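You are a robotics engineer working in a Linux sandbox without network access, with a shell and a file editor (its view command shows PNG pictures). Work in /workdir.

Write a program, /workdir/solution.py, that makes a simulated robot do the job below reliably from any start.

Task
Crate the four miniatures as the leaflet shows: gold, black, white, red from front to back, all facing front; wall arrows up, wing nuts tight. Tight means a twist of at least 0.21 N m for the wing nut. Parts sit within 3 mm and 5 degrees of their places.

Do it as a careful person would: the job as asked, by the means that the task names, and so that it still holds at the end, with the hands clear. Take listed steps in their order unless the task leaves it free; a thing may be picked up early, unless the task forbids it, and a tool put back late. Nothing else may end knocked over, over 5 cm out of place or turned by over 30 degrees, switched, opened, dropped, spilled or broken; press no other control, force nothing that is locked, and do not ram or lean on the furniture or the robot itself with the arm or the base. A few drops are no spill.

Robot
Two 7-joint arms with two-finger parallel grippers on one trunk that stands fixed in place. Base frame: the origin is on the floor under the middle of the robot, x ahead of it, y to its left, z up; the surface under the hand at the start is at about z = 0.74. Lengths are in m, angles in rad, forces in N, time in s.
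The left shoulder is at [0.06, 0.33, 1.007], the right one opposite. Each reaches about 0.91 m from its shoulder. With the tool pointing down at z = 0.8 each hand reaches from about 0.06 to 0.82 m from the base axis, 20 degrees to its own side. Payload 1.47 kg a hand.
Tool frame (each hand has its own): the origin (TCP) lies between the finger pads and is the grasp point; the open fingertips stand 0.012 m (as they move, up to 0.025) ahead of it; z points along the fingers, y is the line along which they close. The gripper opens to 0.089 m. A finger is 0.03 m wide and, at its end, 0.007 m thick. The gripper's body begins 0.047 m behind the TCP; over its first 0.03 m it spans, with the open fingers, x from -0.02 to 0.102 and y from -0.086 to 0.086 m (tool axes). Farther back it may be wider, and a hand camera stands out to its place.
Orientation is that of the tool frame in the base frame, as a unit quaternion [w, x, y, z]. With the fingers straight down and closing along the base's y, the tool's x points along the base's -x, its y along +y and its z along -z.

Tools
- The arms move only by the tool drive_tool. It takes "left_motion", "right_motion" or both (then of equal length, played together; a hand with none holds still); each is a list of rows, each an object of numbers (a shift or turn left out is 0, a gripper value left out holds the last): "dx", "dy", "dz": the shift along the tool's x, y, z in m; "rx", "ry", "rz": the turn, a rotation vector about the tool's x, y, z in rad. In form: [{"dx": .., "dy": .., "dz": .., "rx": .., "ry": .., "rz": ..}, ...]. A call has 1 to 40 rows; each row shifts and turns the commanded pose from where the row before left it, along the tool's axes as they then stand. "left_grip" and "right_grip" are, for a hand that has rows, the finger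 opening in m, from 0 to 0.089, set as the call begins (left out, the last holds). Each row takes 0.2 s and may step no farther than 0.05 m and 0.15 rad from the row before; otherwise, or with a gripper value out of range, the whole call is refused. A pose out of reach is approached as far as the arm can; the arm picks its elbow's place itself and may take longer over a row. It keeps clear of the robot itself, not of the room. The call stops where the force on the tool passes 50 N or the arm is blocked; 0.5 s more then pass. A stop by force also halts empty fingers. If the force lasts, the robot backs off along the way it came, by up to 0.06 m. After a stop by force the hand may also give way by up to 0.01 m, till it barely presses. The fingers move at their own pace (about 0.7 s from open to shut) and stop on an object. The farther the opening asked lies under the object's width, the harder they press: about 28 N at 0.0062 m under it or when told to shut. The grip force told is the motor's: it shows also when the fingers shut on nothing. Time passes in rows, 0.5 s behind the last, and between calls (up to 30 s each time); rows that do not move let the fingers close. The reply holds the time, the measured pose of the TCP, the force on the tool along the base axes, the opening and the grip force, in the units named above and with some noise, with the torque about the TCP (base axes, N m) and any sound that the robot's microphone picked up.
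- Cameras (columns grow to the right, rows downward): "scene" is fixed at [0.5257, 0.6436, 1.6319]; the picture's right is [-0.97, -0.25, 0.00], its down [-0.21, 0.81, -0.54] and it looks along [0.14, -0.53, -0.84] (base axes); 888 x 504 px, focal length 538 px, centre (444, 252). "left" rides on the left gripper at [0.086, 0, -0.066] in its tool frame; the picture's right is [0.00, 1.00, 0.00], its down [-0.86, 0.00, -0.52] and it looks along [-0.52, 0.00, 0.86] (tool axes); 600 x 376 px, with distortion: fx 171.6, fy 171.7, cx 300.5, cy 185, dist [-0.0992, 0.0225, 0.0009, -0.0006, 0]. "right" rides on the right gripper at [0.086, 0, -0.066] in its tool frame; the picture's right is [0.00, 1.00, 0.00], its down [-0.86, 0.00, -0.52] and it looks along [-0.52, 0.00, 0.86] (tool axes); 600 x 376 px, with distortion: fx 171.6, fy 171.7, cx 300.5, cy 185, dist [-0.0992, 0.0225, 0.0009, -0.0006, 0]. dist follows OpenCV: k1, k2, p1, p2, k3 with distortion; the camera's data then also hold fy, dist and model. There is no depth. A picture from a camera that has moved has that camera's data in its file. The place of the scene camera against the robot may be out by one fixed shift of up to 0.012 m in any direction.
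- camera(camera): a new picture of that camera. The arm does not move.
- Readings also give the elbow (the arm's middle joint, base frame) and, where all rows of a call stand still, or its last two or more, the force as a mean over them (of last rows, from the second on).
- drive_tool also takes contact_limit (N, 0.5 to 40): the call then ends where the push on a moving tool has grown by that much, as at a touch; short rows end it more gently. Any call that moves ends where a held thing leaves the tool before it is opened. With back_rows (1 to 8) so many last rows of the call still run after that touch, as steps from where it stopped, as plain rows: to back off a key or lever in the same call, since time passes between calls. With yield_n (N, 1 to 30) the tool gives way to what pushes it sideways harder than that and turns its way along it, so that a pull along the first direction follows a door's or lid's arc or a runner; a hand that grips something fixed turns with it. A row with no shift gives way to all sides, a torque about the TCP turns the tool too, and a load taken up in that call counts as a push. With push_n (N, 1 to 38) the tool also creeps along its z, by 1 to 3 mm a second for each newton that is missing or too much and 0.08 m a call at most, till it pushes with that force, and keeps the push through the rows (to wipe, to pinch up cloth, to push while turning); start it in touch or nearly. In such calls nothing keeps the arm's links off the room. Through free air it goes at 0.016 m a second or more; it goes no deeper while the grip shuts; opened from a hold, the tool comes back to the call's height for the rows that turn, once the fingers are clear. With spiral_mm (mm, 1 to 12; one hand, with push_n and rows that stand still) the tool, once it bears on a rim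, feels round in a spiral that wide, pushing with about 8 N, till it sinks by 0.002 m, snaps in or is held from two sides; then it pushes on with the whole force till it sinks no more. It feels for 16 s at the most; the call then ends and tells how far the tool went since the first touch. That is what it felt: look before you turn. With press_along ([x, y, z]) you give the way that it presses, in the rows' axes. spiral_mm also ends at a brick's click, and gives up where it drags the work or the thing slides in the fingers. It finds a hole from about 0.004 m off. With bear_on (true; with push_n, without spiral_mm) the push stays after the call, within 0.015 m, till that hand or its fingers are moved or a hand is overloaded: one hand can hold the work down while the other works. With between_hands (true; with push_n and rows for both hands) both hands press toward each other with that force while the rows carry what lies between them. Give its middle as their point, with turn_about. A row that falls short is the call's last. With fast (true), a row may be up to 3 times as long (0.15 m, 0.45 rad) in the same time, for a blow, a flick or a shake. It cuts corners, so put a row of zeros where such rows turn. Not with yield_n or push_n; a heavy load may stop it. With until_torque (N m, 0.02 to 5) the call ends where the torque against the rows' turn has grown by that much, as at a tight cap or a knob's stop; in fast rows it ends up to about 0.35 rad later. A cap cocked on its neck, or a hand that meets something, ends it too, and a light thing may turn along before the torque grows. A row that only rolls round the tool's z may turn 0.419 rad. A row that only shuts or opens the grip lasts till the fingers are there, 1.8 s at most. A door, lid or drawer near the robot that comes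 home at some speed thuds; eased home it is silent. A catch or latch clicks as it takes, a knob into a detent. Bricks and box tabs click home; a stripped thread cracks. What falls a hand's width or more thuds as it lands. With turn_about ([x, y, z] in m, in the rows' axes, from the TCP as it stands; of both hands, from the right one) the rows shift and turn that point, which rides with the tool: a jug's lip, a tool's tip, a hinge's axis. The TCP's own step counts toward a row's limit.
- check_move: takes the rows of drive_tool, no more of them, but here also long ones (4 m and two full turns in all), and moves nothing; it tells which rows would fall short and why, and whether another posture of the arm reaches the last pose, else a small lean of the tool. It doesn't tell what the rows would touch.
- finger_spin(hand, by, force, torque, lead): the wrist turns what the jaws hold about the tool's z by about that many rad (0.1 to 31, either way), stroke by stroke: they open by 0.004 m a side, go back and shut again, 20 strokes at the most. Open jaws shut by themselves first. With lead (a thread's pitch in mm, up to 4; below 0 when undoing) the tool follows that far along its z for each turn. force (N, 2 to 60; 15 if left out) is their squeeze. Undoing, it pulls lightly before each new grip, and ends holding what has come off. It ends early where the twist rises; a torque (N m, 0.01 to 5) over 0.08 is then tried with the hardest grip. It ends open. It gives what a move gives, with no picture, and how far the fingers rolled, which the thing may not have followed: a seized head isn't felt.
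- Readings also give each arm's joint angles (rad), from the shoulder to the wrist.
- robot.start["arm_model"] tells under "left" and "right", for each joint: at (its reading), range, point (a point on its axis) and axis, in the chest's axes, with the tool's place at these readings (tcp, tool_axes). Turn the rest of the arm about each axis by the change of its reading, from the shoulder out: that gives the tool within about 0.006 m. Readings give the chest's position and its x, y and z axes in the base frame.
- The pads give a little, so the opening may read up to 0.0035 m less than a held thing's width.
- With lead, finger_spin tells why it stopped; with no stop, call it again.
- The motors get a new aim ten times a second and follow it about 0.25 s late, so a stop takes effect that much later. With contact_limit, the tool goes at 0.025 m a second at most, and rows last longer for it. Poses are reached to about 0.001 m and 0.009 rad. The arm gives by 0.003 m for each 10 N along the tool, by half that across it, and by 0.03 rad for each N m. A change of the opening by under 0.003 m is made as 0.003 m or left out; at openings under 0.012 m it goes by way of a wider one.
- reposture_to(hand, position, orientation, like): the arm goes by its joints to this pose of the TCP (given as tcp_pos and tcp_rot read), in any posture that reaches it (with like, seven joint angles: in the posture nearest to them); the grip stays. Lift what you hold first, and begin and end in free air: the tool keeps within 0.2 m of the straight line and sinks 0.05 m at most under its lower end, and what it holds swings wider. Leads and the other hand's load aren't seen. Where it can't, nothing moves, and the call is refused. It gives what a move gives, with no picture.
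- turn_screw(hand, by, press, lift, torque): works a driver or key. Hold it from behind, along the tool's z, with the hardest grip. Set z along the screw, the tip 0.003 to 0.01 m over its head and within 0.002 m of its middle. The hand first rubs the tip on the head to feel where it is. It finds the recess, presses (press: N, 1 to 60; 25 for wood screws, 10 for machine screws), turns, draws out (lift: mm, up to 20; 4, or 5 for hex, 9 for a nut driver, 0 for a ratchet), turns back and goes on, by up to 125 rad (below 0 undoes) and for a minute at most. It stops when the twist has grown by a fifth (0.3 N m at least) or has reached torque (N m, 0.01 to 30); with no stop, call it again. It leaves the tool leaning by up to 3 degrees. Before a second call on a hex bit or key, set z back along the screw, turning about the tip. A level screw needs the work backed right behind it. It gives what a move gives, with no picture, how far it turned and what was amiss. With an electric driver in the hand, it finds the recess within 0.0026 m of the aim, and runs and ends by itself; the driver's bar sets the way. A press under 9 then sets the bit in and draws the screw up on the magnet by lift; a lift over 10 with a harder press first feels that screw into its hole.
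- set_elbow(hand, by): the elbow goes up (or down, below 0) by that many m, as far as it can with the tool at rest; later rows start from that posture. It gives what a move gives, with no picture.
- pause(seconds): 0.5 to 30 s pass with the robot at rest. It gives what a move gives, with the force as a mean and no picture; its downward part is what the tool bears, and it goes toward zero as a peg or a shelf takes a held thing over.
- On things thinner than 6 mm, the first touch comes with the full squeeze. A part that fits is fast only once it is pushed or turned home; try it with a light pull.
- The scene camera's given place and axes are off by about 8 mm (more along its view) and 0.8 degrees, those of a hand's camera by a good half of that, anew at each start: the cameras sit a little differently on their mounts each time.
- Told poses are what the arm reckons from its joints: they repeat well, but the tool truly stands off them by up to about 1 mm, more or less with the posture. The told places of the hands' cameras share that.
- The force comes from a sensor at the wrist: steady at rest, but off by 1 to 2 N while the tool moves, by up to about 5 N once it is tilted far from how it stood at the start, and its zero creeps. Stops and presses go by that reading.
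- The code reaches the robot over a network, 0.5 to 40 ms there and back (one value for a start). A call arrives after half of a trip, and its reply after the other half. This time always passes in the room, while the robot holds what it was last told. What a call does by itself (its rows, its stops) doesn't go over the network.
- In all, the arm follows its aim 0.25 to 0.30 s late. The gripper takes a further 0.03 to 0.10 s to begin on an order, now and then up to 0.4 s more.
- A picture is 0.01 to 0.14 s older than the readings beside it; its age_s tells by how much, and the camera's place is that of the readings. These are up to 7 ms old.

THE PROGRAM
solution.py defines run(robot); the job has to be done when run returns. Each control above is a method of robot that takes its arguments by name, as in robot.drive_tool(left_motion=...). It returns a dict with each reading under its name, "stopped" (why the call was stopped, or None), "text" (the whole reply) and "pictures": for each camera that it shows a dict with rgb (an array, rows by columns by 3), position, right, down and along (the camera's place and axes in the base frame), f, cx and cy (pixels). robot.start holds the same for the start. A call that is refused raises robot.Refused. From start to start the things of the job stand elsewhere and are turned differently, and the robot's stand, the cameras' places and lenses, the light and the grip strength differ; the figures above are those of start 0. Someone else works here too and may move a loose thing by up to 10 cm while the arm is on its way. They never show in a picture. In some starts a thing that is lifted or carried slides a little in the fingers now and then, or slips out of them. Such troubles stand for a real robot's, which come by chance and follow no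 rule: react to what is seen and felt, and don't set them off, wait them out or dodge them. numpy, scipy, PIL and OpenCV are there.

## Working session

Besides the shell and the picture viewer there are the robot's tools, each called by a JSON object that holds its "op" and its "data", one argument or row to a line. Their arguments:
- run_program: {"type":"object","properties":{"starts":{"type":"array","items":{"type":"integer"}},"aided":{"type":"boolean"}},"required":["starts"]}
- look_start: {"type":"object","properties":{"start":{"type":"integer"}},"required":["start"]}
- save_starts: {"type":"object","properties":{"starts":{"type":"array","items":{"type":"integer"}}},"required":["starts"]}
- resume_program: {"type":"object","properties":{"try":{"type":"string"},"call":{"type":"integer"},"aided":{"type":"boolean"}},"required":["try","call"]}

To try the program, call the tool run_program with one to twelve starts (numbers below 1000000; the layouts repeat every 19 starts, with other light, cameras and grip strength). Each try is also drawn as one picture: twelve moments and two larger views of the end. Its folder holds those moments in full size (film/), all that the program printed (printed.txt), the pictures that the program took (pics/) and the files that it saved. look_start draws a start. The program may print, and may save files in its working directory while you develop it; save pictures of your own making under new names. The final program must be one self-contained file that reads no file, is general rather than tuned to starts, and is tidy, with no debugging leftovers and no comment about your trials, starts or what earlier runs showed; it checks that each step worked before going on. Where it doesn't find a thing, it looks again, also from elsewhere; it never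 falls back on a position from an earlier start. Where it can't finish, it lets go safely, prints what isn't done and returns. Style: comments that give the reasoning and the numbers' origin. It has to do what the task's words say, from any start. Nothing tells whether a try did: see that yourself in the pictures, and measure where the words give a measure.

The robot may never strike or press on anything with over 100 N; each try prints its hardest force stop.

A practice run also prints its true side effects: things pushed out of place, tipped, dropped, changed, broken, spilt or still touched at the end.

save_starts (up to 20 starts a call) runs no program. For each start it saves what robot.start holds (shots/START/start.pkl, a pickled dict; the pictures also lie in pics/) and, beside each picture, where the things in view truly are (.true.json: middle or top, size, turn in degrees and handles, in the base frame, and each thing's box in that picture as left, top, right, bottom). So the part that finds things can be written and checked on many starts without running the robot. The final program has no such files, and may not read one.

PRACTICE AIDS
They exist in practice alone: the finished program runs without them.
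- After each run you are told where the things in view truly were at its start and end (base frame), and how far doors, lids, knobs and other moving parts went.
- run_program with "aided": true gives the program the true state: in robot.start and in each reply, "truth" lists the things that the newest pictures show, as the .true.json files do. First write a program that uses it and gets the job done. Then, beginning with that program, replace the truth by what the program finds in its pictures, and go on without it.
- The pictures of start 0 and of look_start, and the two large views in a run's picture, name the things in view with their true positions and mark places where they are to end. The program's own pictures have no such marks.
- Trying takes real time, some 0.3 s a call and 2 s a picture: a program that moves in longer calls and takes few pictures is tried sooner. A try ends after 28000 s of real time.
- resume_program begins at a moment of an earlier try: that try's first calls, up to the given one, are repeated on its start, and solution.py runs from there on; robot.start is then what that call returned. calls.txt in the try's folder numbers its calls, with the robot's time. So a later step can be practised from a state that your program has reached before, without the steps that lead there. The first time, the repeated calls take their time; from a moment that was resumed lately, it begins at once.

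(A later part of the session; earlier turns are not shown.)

```bash
cd /workdir; cat src/80_handle.py
```

```text
# ------------------------------------------------------------------ handling parts

# How far a fit may move a part in its seat, and one in the fingers (in the tool's axes).
SEATED = (0.002, 0.002, 0.002, 0.02, 0.02, 0.02)
GRIPPED = np.array((0.003, 0.0002, 0.003, 0.003, 0.04, 0.003))
# Aims (mm) for a part that catches on the rim of its seat; the errors of sight stay under 1.5 mm.
FEELS = [(0, 0), (0, 0)] + [(r * np.cos(a), r * np.sin(a)) for r in (0.8, 1.5) for a in np.arange(6) * 2.4 + r]


def gripping(arm, part):
    """Whether the shut jaws stand as wide as the part."""
    hold = part.move.hold
    return max(hold.width - hold.give, EMPTY) < arm.opening < hold.width + 0.002


def between_pads(pose, hold):
    """A part's pose on the tool as the pads allow it: centred and in line with them, but slid and swung at will."""
    return nudge(as_six(pose @ hold.pose) * (1, 0, 1, 0, 1, 0)) @ inverse(hold.pose)


class Handler(Cell):
    """Takes parts up and sets them down."""

    def watch(self, worker, way, point):
        """Brings the idle arm to look on from the side: a hand's own camera sees a flat part
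        only edge on, and can't tell how it has swung or slid between the pads."""
        lowest = worker.linkage.solve(way.poses[0], way.angles)
        theirs = np.vstack([worker.hull(angles) for angles in (worker.angles, lowest) if angles is not None])
        for angles in itertools.islice(self.room.watch_postures(worker.other, point, theirs), 4):
            if self.swing(worker.other, angles):
                break
        note('   watch', not worker.other.parked, worker.other.pose[:3, 3] - point)

    def observe(self, arm):
        """The working hand's picture, and the other's if it is looking on."""
        views = [arm.look()]
        if not arm.other.parked:
            views.append(arm.other.look())
            views[1].watched, views[1].mount = views[0], copy.copy(views[1].mount)
        return views

    def measure(self, part, views):
        """Measures the crate, and against it a part that is held or packed.  False if the part isn't seen there."""
        self.follow_crate(views, part)
        before, slack, guesses = part.pose, np.array(SEATED), [part.pose]
        if part.hand:
            # It may have slid down by some mm, and swung.  A nut is too small to be measured better than it was gripped.
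            slack = (GRIPPED.reshape(2, 3) @ np.abs(before[:3, :3])).ravel()
            slack *= (0.2, 1, 1, 1, 0.3, 1) if part.kind == "nut" else 1
            guesses = [turn(y=swung * DEG) @ between_pads(shift(*-slid * MM * views[0].tool[2, :3]) @ before, part.move.hold)
                       for slid, swung in ((0, 0), (4, 0), (8, 0), (4, 6), (4, -6), (12, 0))[:2 if part.kind == "nut" else 6]]
        best, pose = 0.0, before
        for part.pose in guesses:
            reaches = (8, 5, 3, 2) if part.hand and part.kind != "nut" else (4, 2)
            (support, count), = fit(views, [part], {part: slack}, self.things, reaches)
            if support > best + 0.03:
                best, pose = support, part.pose
            if best > 0.65:
                break
        seen = best > 0.45 and count > 30
        part.pose = pose if seen else before
        if seen:
            free = {self.crate: np.multiply(NUDGED, 0.5), part: slack / 2, **{v.mount: ASKEW for v in views if v.watched}}
            fit(views, [t for t in self.shell() if t is not part] + [part], free, self.things, (2, 2))
        part.seat = None if part.hand else inverse(self.crate.pose) @ part.pose
        note('   ', part.kind, '%.2f %d' % (best, count), as_six(part.pose @ part.move.hold.pose if part.hand else part.seat) * 1000)
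        self.arrange()
        return seen

    def check_hold(self, arm):
        if not gripping(arm, arm.held):
            raise Trouble(f"the {arm.held.kind} has twisted in the fingers")

    def creep(self, arm, *goals):
        """Moves where nothing should be touched, slowly enough to stop softly if something is."""
        if not arm.move(*goals, step=5 * MM, contact_limit=8):
            raise Trouble(f"the {arm.hand} hand was stopped on its way down")

    def descend(self, arm, way, height):
        """Comes down a way until this high over its end."""
        self.go(arm, way.angles)
        arm.exit = way.poses
        self.creep(arm, *[pose for pose in way.poses[::-1] if pose[2, 3] > way.poses[0][2, 3] + height - MM])

    def touch_mat(self):
        """Sight leaves the board's height open by 3 mm, too much for a nut.  One touch with shut fingers,
        on a spot where a nut could stand, settles it.  Returns how much higher it lies than was seen."""
        arm, probe = self.right, Thing("nut", np.eye(4))
        way = next(filter(None, (self.room.way_to(arm, probe, spot, holds("nut")[0]) for spot in self.free_spots(probe, 0.012))), None)
        if way is None:
            raise Trouble("no spot on the mat is free")
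        arm.grip(0)
        self.descend(arm, way, 0)
        rest = arm.read("contact_force")[2]
        for _ in range(18):
            arm.move(shift(z=-MM) @ arm.aim)
            if arm.read("contact_force")[2] > rest + 2:
                rise = arm.pose[2, 3] - tip_reach(0) - self.board.pose[2, 3]
                note('TOUCH rise %.2f z %.2f' % (rise * 1000, (rise + self.board.pose[2, 3]) * 1000), arm.read("contact_force")[2] - rest, arm.opening)
                arm.retreat()
                return rise
        raise Trouble("the mat is not where it was seen")

    def confirm(self, part, view):
        """Measures a part anew where it lies.  False if it isn't there: true fits find 0.55 to 0.9 of its edges."""
        if part.seat is not None:
            self.measure(part, [view])
            return True
        if part.stray:      # it has just been measured from five sides
            return True
        before, small, tries = part.pose, part.kind == "nut", []
        for part.pose in rockings(before) if small else [before]:
            tries += [(*fit([view], [part], {part: slack_at_rest(part)}, self.things, (4, 3, 2) if small else (8, 5, 3, 2))[0], part.pose)]
        support, count, part.pose = max(tries, key=lambda t: t[0])
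        note('   confirm', '%.2f %d' % (support, count), as_six(inverse(before) @ part.pose) * 1000, 'views', view.n)
        seen = support > (0.35 if small else 0.5) and count >= 20
        part.pose = part.pose if seen else before
        if small:
            bed(part, self.ground(part.middle)[0])
        return seen or count < 20

    def reach_round(self, arm, part, move):
        """Brings the open fingers round a part, from 40 mm away.  False if something stops them."""
        back, stages = move.source.back, move.hold.stages
        tool = part.pose @ (stages[0][0] if stages else move.hold.pose)
        # A part that leans would drop when the upper finger pushes it, so the lower one meets it first.
        tool = tool @ shift(y=MM * np.sign(tool[2, 1]) * (abs(tool[2, 1]) > 0.15 and not stages))
        # A lying nut's wings may touch the ground, so the fingers feel for that and stay just over it.
        feel = 2.5 * MM * (part.kind == "nut" and abs(part.pose[2, 2]) < 0.7)
        if arm.move(shift(*0.04 * back) @ tool, shift(*6 * MM * back) @ tool, step=5 * MM, contact_limit=6):
            if feel:        # pushed aside by the first finger, it would swivel out of the grip
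                tool = arm.centre(shift(z=6 * MM) @ tool) @ tool
            if not arm.move(shift(z=-feel) @ tool, step=MM, contact_limit=4) and feel:
                note('   ground', (arm.pose[:3, 3] - tool[:3, 3]) * 1000, arm.read('contact_force'))
                arm.move(shift(z=MM) @ arm.aim)
        note('   down', as_six(inverse(tool) @ arm.pose) * 1000, arm.read('contact_force'), arm.reply['stopped'], 'q3 %.2f' % arm.angles[2])
        if (arm.pose - tool)[:3, 3] @ back > 3 * MM:
            return False
        for pose, opening in stages[1:]:
            arrived = arm.move(part.pose @ pose, step=3 * MM, contact_limit=12)
            note('   scoop', arrived, arm.read('contact_force'), arm.opening)
            if not arrived:
                return False
            if move.hold.width < opening < arm.opening - 5 * MM:
                arm.grip(opening)
        return True

    def grasp(self, part, move):
        """Shuts the fingers on a part."""
        arm, way, part.move = move.arm, move.source, move
        arm.retreat()
        arm.grip(way.opening)
        # A last look from 60 mm up, in case someone has moved the part.
        self.descend(arm, way, 0.06)
        if self.confirm(part, arm.look()):
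            if self.reach_round(arm, part, move):
                arm.grip(0)
                note('   shut %.1f' % (arm.opening * 1000), arm.read('contact_force'), arm.read('gripper_force'))
                if gripping(arm, part):
                    return
                arm.grip(way.opening)
            self.room.failures.append(way.poses[0])
            arm.move(shift(*0.03 * way.back) @ arm.aim, step=5 * MM)
        raise missing(part)

    def pick(self, part, move):
        """Takes a part up into free air."""
        arm, lift = move.arm, move.lift
        self.grasp(part, move)
        # Whatever leans on it will have moved.
        for other in self.others(part):
            other.lost |= other.stray and self.room.clearance([(other.shape, other.pose)], self.others(part) + self.room.fixtures) < 0.01
        part.refuge = (move.goal, move.target) if part.stray else (part.pose, move.source)
        upright = part.pose[2, 2] > 0.7
        part.pose = inverse(move.hold.pose) if move.hold.stages else between_pads(inverse(arm.pose) @ part.pose, move.hold)
        arm.held, arm.exit, part.hand, part.seat, part.stray = part, lift.poses, arm.hand, None, False
        if "comb" in part.kind and upright:
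            part.shape = comb_shape(part.kind, round(arm.opening / MM + 0.5))
        arm.move(shift(*0.025 * lift.back) @ arm.aim, step=6 * MM)
        note('   lifted', arm.read('contact_force'), arm.opening)
        arm.retreat()
        self.check_hold(arm)

    def release(self, arm, opening):
        arm.let_go()
        arm.grip(opening)
        note('   open', arm.read('contact_force'))
        if abs(arm.aim[2, 1]) > 0.5:        # a tipped part lies on the lower finger, which is drawn out from under it
            arm.move(arm.aim @ shift(z=-0.03), step=4 * MM)
        arm.move(shift(z=0.02) @ arm.aim, step=5 * MM)

    def lower(self, arm, tool, entry, beyond=4 * MM):
        """Lowers the tool by feel to a pose and a little beyond.  Returns how far above the pose it ended.
        A stop takes effect 0.25 s late, so the rows are short wherever a touch is likely."""
        rest = arm.read("contact_force")
        legs = [(entry - 4 * MM, MM), (3 * MM, 4 * MM)] if entry > 0.01 else []
        legs, eased = legs + [(-beyond, MM)], 0
        while legs and eased < 6:
            height, step = legs[0]
            if arm.move(shift(z=height) @ tool, step=step, contact_limit=4):
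                legs.pop(0)
                continue
            aside = (arm.read("contact_force") - rest) * (1, 1, 0)
            note('   stop', (arm.pose[:3, 3] - tool[:3, 3]) * 1000, arm.read('contact_force') - rest)
            if np.linalg.norm(aside) < 1.5:
                break
            # It binds in its guides: give way to that, at the arm's 0.15 mm for each newton and a little more.
            tool, eased = shift(*0.25 * MM * aside) @ tool, eased + 1
        note('   lowered', (arm.pose[:3, 3] - tool[:3, 3]) * 1000, arm.read('contact_force') - rest, 'q3 %.2f' % arm.angles[2])
        return arm.pose[2, 3] - tool[2, 3]

    def set_down(self, arm, goal, way):
        """Sets the held part down by feel: a plate in a rack, any other on the mat."""
        part = arm.held
        if part.kind in RACK_DEPTH:
            entry = RACK_DEPTH[part.kind] * MM
            if not self.insert(arm, way, lambda: goal, entry, entry - 5 * MM):
                self.lower(arm, goal @ inverse(part.pose), entry)
        else:
            self.descend(arm, way, 0.04)
            tool = goal @ inverse(part.pose)
            if arm.move(shift(z=6 * MM) @ tool, step=4 * MM, contact_limit=4):
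                # Pressed down, a nut would pivot on its wing tips.
                self.lower(arm, tool, 0, 4 * MM * (part.kind != "nut"))
        self.release(arm, way.opening)
        # A plate may have toppled, and a part that was let go on its edge has rolled.
        part.vague, part.lost = part.kind == "nut", part.kind in RACK_DEPTH or np.abs(goal[2, :3]).max() < 0.99
        arm.retreat()

    def allowance(self, kind, seat):
        """The seat, moved as the parts under it have settled within their play."""
        if kind == "miniature":
            (y0, x0), (y1, x1) = sorted(tuple(t.seat[1::-1, 3]) for t in self.parts("black comb", True))
            return shift((x0 + x1) / 2) @ seat @ turn(z=-(x1 - x0) / (y1 - y0))
        if kind == "blue comb":
            tops = [apply(t.seat, [(-seat[1, 3], 0, FRAME_HEIGHT * MM)])[0, 0] for t in self.parts("miniature", True)]
            return shift(np.mean(tops)) @ seat
        return seat

    def insert(self, arm, way, place, entry, enough):
        """Brings the held part down between its guides, which begin at the height entry.  place() gives its goal,
        which moves as the crate is measured.  True once it has come within enough of that."""
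        part = arm.held
        self.go(arm, way.angles)
        self.check_hold(arm)
        self.watch(arm, way, place()[:3, 3] + (0, 0, entry))
        self.measure(part, self.observe(arm))
        arm.exit = way.poses
        for feel in FEELS[:3 if part.kind == "nut" else None]:
            def aim():
                return shift(*np.array(feel) * MM) @ place() @ inverse(part.pose)

            above = [pose for pose in way.poses[::-1] if arm.aim[2, 3] > pose[2, 3] > aim()[2, 3] + entry + 0.03]
            self.creep(arm, *above, shift(z=entry + 10 * MM) @ aim())
            self.check_hold(arm)
            self.measure(part, self.observe(arm))
            tool = arm.centre(shift(z=entry + 3 * MM) @ aim()) @ aim()
            # A wall is let go in its grooves, with nothing under it to feel for.
            height = self.lower(arm, tool, entry, 0 if entry > 0.1 else 4 * MM)
            if part.kind == "nut" and height > enough:
                # The robot's own search is quicker, and by now the crate is too heavy to be dragged along by it.
                before = arm.pose
                arm.drive([arm.aim] * 2, push_n=4, spiral_mm=4)
                height = arm.pose[2, 3] - tool[2, 3]
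                note('   spiralled', (arm.pose - before)[:3, 3] * 1000, height * 1000, arm.read('contact_force'))
            self.check_hold(arm)
            if height < enough:
                note('   feel', feel)
                return True
            arm.move(shift(z=tool[2, 3] + entry + 8 * MM - arm.aim[2, 3]) @ arm.aim, step=8 * MM)
        return False

    def leave(self, part, move):
        """Lets go of a part in its seat and measures how it sits.  False if it isn't seen there."""
        self.release(move.arm, move.target.opening)
        move.arm.retreat()
        part.seat = inverse(self.crate.pose) @ shift(z=-LET_GO[part.kind] * MM) @ part.pose
        self.arrange()
        return self.measure(part, self.observe(move.arm))

    def drag(self, part, goal):
        """Slides the crate over the mat to a pose, held by one of its own parts."""
        move = self.room.best_move(part, part.pose, [goal @ part.seat])
        if not move:
            raise Trouble("the crate can't be slid")
        arm = move.arm
        self.grasp(part, move)
        start, slide = arm.pose, goal @ inverse(self.crate.pose)
        # Pushed at the lid's height it would tip, so once shut it is carried just clear of the mat.
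        # It weighs 12 N, for which the arm gives by 4 mm.
        arm.move(shift(z=9 * MM * (part.kind == "lid")) @ arm.aim, step=2 * MM)
        note('   raised', (arm.pose - start)[:3, 3] * 1000, arm.read('contact_force'), arm.read('moment'))
        arm.move(flat(*slide[:2, 3], 0, yaw_of(slide)) @ arm.aim, step=4 * MM, contact_limit=25)
        note('   dragged', as_six(slide) * 1000, (arm.pose[:3, 3] - start[:3, 3]) * 1000, arm.read('contact_force'), arm.read('moment'), arm.opening, arm.reply['stopped'])
        arm.move(shift(z=start[2, 3] - arm.aim[2, 3] - MM) @ arm.aim, step=MM)
        note('   set', (arm.pose - start)[:3, 3] * 1000, arm.read('contact_force'), arm.read('moment'))
        self.arrange([self.crate], [arm.pose @ inverse(start) @ self.crate.pose])
        arm.grip(move.target.opening)
        arm.exit = move.target.poses
        arm.retreat()
        self.follow_crate([arm.look()])


# ------------------------------------------------------------------ screwing a nut down

# Open by 19 mm, the fingers make a fork that clears the nut's body by 3 mm a side and meets the wings
# after 0.55 rad.  The fingertips go in at 4 mm over the batten, and back over the wings at 29 mm.
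FORK, PLAY, FORK_LOW, FORK_HIGH = 0.019, 0.55, 4.0, 29.0
# A stroke runs this far to each side of the middle of the wrist's range, which leaves 1.1 rad for tightening.
STROKE = (np.pi + PLAY) / 2
# Torques in N m: a nut runs at 0.03; the task asks 0.21, and the reading is good to about 0.03.
SNUG, TIGHT = 0.1, 0.3


class Fastener(Handler):
    def spanner(self, arm, nut, height, roll):
        """The upright tool over a nut's stud; at roll 0 the wrist is in the middle of its range."""
        stud = apply(self.crate.pose, nut.seat[:3, 3])
        x, y, _ = stud - arm.linkage.shoulder
        return pointing_down(stud + (0, 0, height * MM + tip_reach(FORK)), np.arctan2(y, x) - roll)

    def roll_of(self, arm, nut, pose):
        return wrap(yaw_of(self.spanner(arm, nut, 0, 0)) - yaw_of(pose))

    def start_thread(self, arm, nut, seat):
        """A third of a turn under a light push (1 mm of the arm's give is 3 N) makes the thread take."""
        # The nut has found the stud better than the camera could.
        nut.seat = shift(*apply(inverse(self.crate.pose) @ arm.pose, nut.pose[:3, 3])[:2], seat[2, 3])
        self.go(arm.other, arm.other.park)
        arm.move(shift(z=-MM) @ arm.aim)
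        arm.roll(min(2.1, 2.8 - self.roll_of(arm, nut, arm.aim)), 0.2, until_torque=2 * SNUG)
        note('   started', arm.pose[:3, 3] * 1000, arm.read('contact_force'), arm.read('moment'), arm.opening, arm.reply['stopped'])
        self.release(arm, FORK)
        self.mark_wings(nut, arm.aim)

    def mark_wings(self, nut, pose):
        nut.seat = flat(*nut.seat[:3, 3], yaw_of(inverse(self.crate.pose) @ pose))
        self.arrange()

    def engage(self, arm, nut):
        """Winds the wrist back over the wings and lowers the fork round them.  Returns the roll."""
        for error in (0, 0.5, -0.5, 1.0, -1.0, 1.5):
            roll = (self.roll_of(arm, nut, nut.pose) + error + 2.4) % np.pi - 2.4
            now = self.roll_of(arm, nut, arm.aim)
            arm.move(self.spanner(arm, nut, FORK_HIGH, now))
            arm.roll(roll - now)
            if abs(arm.angles[2]) > 0.5:
                # The elbow has drifted.  The swing that sets it upright dips by about 12 mm on its way.
                high = self.spanner(arm, nut, FORK_HIGH + 30, roll)
                angles = arm.linkage.solve(high)
                note('   elbow', arm.angles, angles)
                if angles is not None and arm.move(high):
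                    arm.swing(angles)
                arm.move(self.spanner(arm, nut, FORK_HIGH, roll))
            if arm.move(self.spanner(arm, nut, FORK_LOW, roll), step=5 * MM, contact_limit=4):
                return roll
            note('   fork blocked', arm.pose[:3, 3] * 1000 - nut.pose[:3, 3] * 1000, arm.read('contact_force'), error)
        raise Trouble("the fingers don't go round the nut")

    def screw_down(self, nut):
        """Half a turn a stroke till the nut is snug, which takes six turns; then it is tightened."""
        arm = nut.move.arm
        if np.linalg.norm(arm.pose[:3, 3] - nut.middle) > 0.04:
            arm.grip(FORK)
            self.descend(arm, nut.move.target, 0.06)
            self.follow_crate([arm.look()])
        while nut.turns < 10:
            roll = self.engage(arm, nut)
            idle = arm.read("moment")[2]
            ran = arm.roll(STROKE - roll, until_torque=SNUG)
            end = self.roll_of(arm, nut, arm.aim)
            nut.turns += max(end - PLAY - roll, 0.1) / (2 * np.pi)
            self.mark_wings(nut, arm.aim @ turn(z=-PLAY))
            note('   stroke %.2f' % nut.turns, 'roll %.2f %.2f' % (roll, end), arm.pose[:3, 3] * 1000, arm.read('contact_force'), arm.read('moment'), arm.opening, 'q3 %.2f' % arm.angles[2], ran)
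            if not ran and self.tighten(arm, nut, idle):
                note('   TIGHT after %.2f turns' % nut.turns)
                nut.tight = True
                arm.retreat()
                return
        raise Trouble("the nut doesn't take on its thread")

    def tighten(self, arm, nut, idle):
        """Open jaws would be prised apart, so they shut on the nut's body, and the wings come to bear on the pads.
        The torque is read at rest after each small step; it rises by 5 N m a rad at the most."""
        arm.roll(-0.3)
        arm.grip(0)
        torque, steps = 0.0, 0
        while torque < TIGHT and self.roll_of(arm, nut, arm.aim) < 2.85 and steps < 30:
            arm.roll(np.clip((TIGHT + 0.04 - torque) / 5, 0.015, 0.06))
            torque, steps = arm.read("moment")[2] - idle, steps + 1
        note('   torque %.2f' % torque, 'idle', idle, 'steps', steps, 'roll %.3f' % self.roll_of(arm, nut, arm.pose), arm.read('contact_force'), arm.opening)
        # Across the shut pads the wings stand 0.3 rad behind.
        self.mark_wings(nut, arm.aim @ turn(z=-0.3))
        arm.roll(-0.1)
        arm.grip(FORK)
        arm.roll(-0.2)
        return torque >= TIGHT
```

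```bash
cd /workdir; cat src/90_pack.py
```

```text
# ------------------------------------------------------------------ the job

class Packer(Fastener):
    def pending(self):
        return [step for step in LEAFLET if not any(t.step is step and t.seat is not None for t in self.things)]

    def variants(self, step):
        """The poses that count as a step's seat."""
        return [step.seat @ turn(z=yaw * DEG) for yaw in range(0, 360, {"miniature": 360, "nut": 90}.get(step.kind, 180))]

    def open_above(self, part, goal, things):
        """Whether a part can come straight down to a pose past these things."""
        skin = apply(goal, part.shape.skin)
        column = np.vstack([skin + (0, 0, z) for z in np.arange(0, 0.15, 0.006)])
        return all(t.distance(column) > 1.5 * MM for t in things if t is not part)

    def plan(self, part, pose, step):
        """The move that takes a part from a pose to a step's seat, or None."""
        goals = [shift(z=LET_GO[step.kind] * MM) @ self.crate.pose @ seat for seat in self.variants(step)]
        if pose[2, 2] > 0.7 and self.open_above(part, goals[0], [t for t in self.things if t.stray]):
            return self.room.best_move(part, pose, goals)
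        return None

    def misplaced(self, part, seat):
        """How far a part's middle is from that of a seat (crate's frame), and the angle between them."""
        middle = shift(*part.shape.bounds.mean(0))
        return gap(self.crate.pose @ seat @ middle, part.pose @ middle)

    def surroundings(self, pull, margin):
        """The zone within so many mm of the crate, as it stands and as it is drawn nearer."""
        reach = 88 + margin
        return Thing("zone", self.crate.pose, Shape([box((-reach - pull / MM, reach), (-reach, reach), (-20, 60), drawn=False)]))

    def set_aside(self, parts, zones, useful=lambda part, spot: True):
        """Stands one of the parts upright on a free spot that is useful for it.  If none can be stood up
        from where it lies, one is first laid down elsewhere.  False if neither can be done."""
        for upright, part in [(True, p) for p in parts] + [(False, p) for p in parts if p.pose[2, 2] < 0.7 or p.kind == "nut"]:
            roll = nut_roll(part.pose) if part.kind == "nut" else 90 * round(np.arctan2(*part.pose[2, 1:3]) / (np.pi / 2))
            rest, yaws = resting(part.kind, roll)[0], (0, 180)
            if part.kind == "nut" and abs(roll) < 180:
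                # Quite upright, it would have the fingers in the mat; from a tilt of 20 degrees it rights itself.
                yaws = np.array((90, 45, 135, 0, 180, -90)) * (1 if upright else -1)
                if upright and roll:
                    rest = shift(z=3.8 * MM) @ turn(x=20 * DEG) if roll == 90 else resting("nut", 90)[0]
            elif upright and roll:
                rest = shift(z=MM) @ resting(part.kind, roll - np.sign(roll) * TIPPED[part.kind])[0]
            spots = (spot for spot in itertools.islice(self.free_spots(part, 0.04 if part.kind == "nut" else 0.02, zones), 40) if useful(part, spot))
            goals = [spot @ turn(z=yaw * DEG) @ rest for spot in itertools.islice(spots, 8) for yaw in yaws]
            move = self.room.best_move(part, part.pose, goals, None if upright else holds(part.kind))
            if move:
                note('ASIDE', part.kind, upright, roll, move.arm.hand, 'cost %.1f' % move.hold.cost, 'from', part.middle * 1000, 'to', move.goal[:3, 3] * 1000)
                self.pick(part, move)
                self.set_down(move.arm, move.goal, move.target)
                return True
        note('NO ASIDE', parts[0].kind, [p.middle * 1000 for p in parts])
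        return False

    def rack(self, plate):
        """Stands a plate in a free rack: right way up if the arm can turn it that far, or else on its side or its
        head, from where the next move turns it on.  False if it can't be brought nearer to upright."""
        in_rack = abs(plate.pose[2, 1]) < 0.1 and plate.extent[0][2] < self.board.pose[2, 3] + 4 * MM
        wrong = round(np.arccos(plate.pose[2, 2].clip(-1, 1)) / (np.pi / 2)) if in_rack else 3
        for quarters in ((0,), (1, 3), (2,))[:max(wrong, 1)]:
            goals = [rack @ turn(z=yaw) @ standing(plate.kind, count)
                     for rack in rack_places(plate.kind, self.board) for yaw in (0, np.pi) for count in quarters]
            goals = [goal for goal in goals if self.open_above(plate, goal, self.others(self.board))]
            goals.sort(key=lambda goal: gap(goal, plate.pose)[1])
            move = goals and self.room.best_move(plate, plate.pose, goals, plate_holds(plate.kind))
            if move:
                note('RACK', plate.kind, plate.colour, quarters, move.arm.hand, 'cost %.1f' % move.hold.cost, 'stages', len(move.hold.stages), 'tool z', move.source.poses[0][:3, 2], 'to', move.goal[:3, 3] * 1000)
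                self.pick(plate, move)
                self.set_down(move.arm, move.goal, move.target)
                return True
        note('NO RACK', plate.kind, plate.colour)
        return False

    def rescue(self, part):
        """Takes a part to where it stands by itself.  False if no arm can get at it."""
        if part.kind in RACK_DEPTH:
            return self.rack(part)
        return self.set_aside([part], [self.surroundings(0, 52)])

    def clear_round(self, part):
        """Takes away a neighbour of a part that no hand can get at: a loose one, or a packed one of the same kind.
        Each is moved only once for its sake.  False if there is none to move."""
        skin = apply(part.pose, part.shape.skin)
        zones = [self.surroundings(0, 52), Thing("zone", shift(*part.middle), Shape([box(*[(-130, 130)] * 3, drawn=False)]))]
        for other in sorted(self.others(part), key=lambda other: other.distance(skin)):
            loose = other.kind in LOOSE_PARTS and other.seat is None
            if (loose or other.seat is not None and other.kind == part.kind != "nut") and part not in other.made_way:
                if other.distance(skin) < (0.1 if loose else 0.04):
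                    other.made_way.append(part)
                    if self.rack(other) if other.kind in RACK_DEPTH else self.set_aside([other], zones):
                        return True
        return False

    def pull_needed(self):
        """How much nearer the crate has to come for an upright hand to reach all studs."""
        def reached(pull):
            # 60 mm over the stud and 15 mm farther out leave room for the approach.
            studs = apply(shift(0.015 - pull) @ self.crate.pose, [(STUD * x * MM, STUD * y * MM, 0.24) for x, y in CORNERS])
            return all(any(arm.linkage.may_reach(pointing_down(stud, 0)) for arm in self.arms) for stud in studs)

        return next(filter(reached, np.arange(0, 0.12, 0.01)), 0.12)

    def stays_in_reach(self, part, pose):
        """Whether a blue comb or a batten can be taken from this pose to its seats when its turn comes:
        with the miniatures in the crate, or with the crate drawn near and walled in."""
        if part.kind == "nut":
            return True
        now, walled = self.crate.pose, part.kind == "batten"
        filling = box((-89, 89), (-89, 89), (0, POST_TOP - 3)) if walled else box((-55, 55), (-66, 66), (0, FLOOR + COMB_BACK + FRAME_HEIGHT))
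        self.arrange([self.crate], [shift(-self.pull_needed() * walled) @ now])
        self.things.append(Thing("fixture", self.crate.pose, Shape([filling])))
        reached = all(self.plan(part, pose, step) for step in LEAFLET if step.kind == part.kind)
        self.things.pop()
        self.arrange([self.crate], [now])
        return reached

    def make_room(self):
        """Clears away what is in the crate's path, and what its contents would put out of the gripper's reach."""
        pull = self.pull_needed()
        note('PULL', pull)
        for part in self.parts("blue comb") + self.parts("batten") + self.parts("nut"):
            self.recover()
            # The gripper's body is 52 mm wide to each side, and a nut may have to be taken from any side.
            zone = self.surroundings(pull, 60 if part.kind == "nut" else 10)
            in_path = part.kind != "blue comb" and zone.distance(apply(part.pose, part.shape.skin)) < 0
            if in_path or not self.stays_in_reach(part, part.pose):
                if part.vague:
                    self.look_closer(part)
                self.set_aside([part], [zone], self.stays_in_reach)

    def draw_near(self):
        if self.pull_needed():
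            self.drag(self.parts("wall", True)[0], shift(-self.pull_needed()) @ self.crate.pose)

    def push_home(self, home):
        """Slides the shut crate back to where it stood, by the lid's handle."""
        self.follow_crate(self.look_at(self.nearer_arm(self.crate.middle), self.crate.middle, 0.26, 0))
        for _ in range(2):
            distance, angle = gap(self.crate.pose, home)
            note('HOME', as_six(inverse(home) @ self.crate.pose) * 1000)
            if distance > 2.5 * MM or angle > 1.5 * DEG:
                self.drag(self.parts("lid", True)[0], home)
        note('HOME', as_six(inverse(home) @ self.crate.pose) * 1000)

    def sits_well(self, part, seat):
        """The task allows 3 mm and 5 degrees; a measurement is good to about 0.7 mm and 1 degree."""
        distance, angle = self.misplaced(part, seat)
        note('   PLACED', part.kind, 'off %.1f mm %.1f deg' % (distance * 1000, angle / DEG), part.middle * 1000)
        return distance < 2.5 * MM and angle < 4 * DEG

    def install(self, part, move, step):
        """Puts a part in a step's seat."""
        note('MOVE', step.kind, step.colour, move.arm.hand, 'cost %.1f' % move.hold.cost, 'lean %d' % np.degrees(np.arccos(-move.hold.pose[2, 2])), 'open %.3f %.3f' % (move.source.opening, move.target.opening), len(move.source.poses), len(move.target.poses), 'from', part.middle * 1000)
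        raised, entry = shift(z=LET_GO[part.kind] * MM), (ENTRY[part.kind] - LET_GO[part.kind]) * MM
        seat, part.step = inverse(raised @ self.crate.pose) @ move.goal, step
        self.pick(part, move)
        if not self.insert(move.arm, move.target, lambda: raised @ self.crate.pose @ self.allowance(part.kind, seat),
                           entry, min(3 * MM, 0.6 * entry)):
            raise Trouble(f"the {part.kind} doesn't go in")
        if part.kind == "nut":
            self.start_thread(move.arm, part, seat)
        elif not (self.leave(part, move) and self.sits_well(part, seat)):
            # One pair of pictures can mislead; three more from other sides decide.
            seen = self.measure(part, [view for yaw in (60, 0, -60) for view in self.look_at(move.arm, part.middle, 0.22, yaw)])
            if not (seen and self.sits_well(part, seat)):
                part.seat = None
                raise missing(part)

    def advance(self, steps):
        """Makes one move toward doing these steps, which are of one kind and may be done in any order."""
        strays = [t for t in self.things if t.stray]
        for part, step in itertools.product(strays, steps):
            # One that slipped just over its seat may have dropped home.
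            if (part.kind, part.colour) == step[:2] and part.kind != "nut" and any(self.sits_well(part, seat) for seat in self.variants(step)):
                part.seat, part.step, part.stray = inverse(self.crate.pose) @ part.pose, step, False
                return
        if any(map(self.rescue, strays)) or any(map(self.clear_round, strays)):
            return
        for step in steps:
            parts = [part for part in self.parts(step.kind) if part.colour == step.colour and not part.stray]
            for part in parts:
                if part.vague:
                    self.look_closer(part)
                move = self.plan(part, part.pose, step)
                if move:
                    return self.install(part, move, step)
            if parts and step.kind in LOOSE_PARTS and self.set_aside(
                    parts, [self.surroundings(0, 52)], lambda part, spot: self.plan(part, spot, step)):
                return
        if not any(map(self.clear_round, self.parts(steps[0].kind))):
            raise Trouble(f"no {steps[0].kind} can be brought to its place")

    def recover(self):
        """Puts down what is still held, and finds what has gone astray."""
        for arm in self.arms:
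            if arm.held:
                self.set_down(arm, *arm.held.refuge)
        for part in self.things:
            if part.lost:
                self.seek(part)

    def persist(self, action, *arguments):
        """Tries something up to six times."""
        for left in range(5, -1, -1):
            try:
                self.recover()
                return action(*arguments)
            except Trouble as trouble:
                note('TROUBLE', trouble, self.left.reply['stopped'], [a.opening for a in self.arms])
                if not left:
                    raise

    def reach_step(self, number):
        """Works on until so many of the leaflet's steps are done.  A fallen plate takes up to six moves."""
        for _ in range(16):
            steps = self.pending()
            if len(LEAFLET) - len(steps) >= number:
                return
            self.persist(self.advance, [step for step in steps if step.kind == steps[0].kind])
        raise Trouble(f"the {steps[0].kind} keeps going astray")

    def pack(self):
        views = self.survey()
        self.refine(views, self.touch_mat())
        note('SAVE', 'survey')
        self.fill(self.crate.pose)

    def fill(self, home):
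        for number, step in enumerate(LEAFLET):
            if number in (2, 8):        # before the first miniature, and before the first wall
                self.persist(self.make_room)
            if number == 9:
                self.persist(self.draw_near)
            self.reach_step(number + 1)
            for nut in self.parts("nut", True):
                if not nut.tight:
                    self.persist(self.screw_down, nut)
            note('SAVE', 'step%d' % number)
        self.persist(self.push_home, home)

    def empty_hands(self):
        """Puts down what is still held: where it came from, or else straight under the hand."""
        for arm in self.arms:
            try:
                if arm.held:
                    self.set_down(arm, *arm.held.refuge)
            finally:
                if arm.held:
                    arm.move(shift(z=self.board.pose[2, 3] - arm.aim[2, 3]) @ arm.aim, step=4 * MM, contact_limit=4)
                    self.release(arm, arm.opening + 0.014)

    def undone(self):
        counts = collections.Counter(step.kind for step in self.pending())
        counts["nut to be tightened"] = sum(not nut.tight for nut in self.parts("nut", True))
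        return ", ".join(f"{count} x {kind}" for kind, count in counts.items() if count) or "sliding the crate back"


def run(robot):
    packer = Packer(robot)
    note('CELL', packer)
    # Whatever goes wrong, the hands are emptied and taken clear.
    try:
        packer.pack()
        print("The crate is packed and shut.")
    except Exception as trouble:
        note(traceback.format_exc())
        print(f"Stopped: {trouble}.  Not done: {packer.undone()}.")
    for action in [packer.empty_hands] + [functools.partial(packer.go, arm, arm.park) for arm in packer.arms]:
        try:
            action()
        except Exception as trouble:
            print(f"While withdrawing: {trouble}.")
    note('SAVE', 'end')
```

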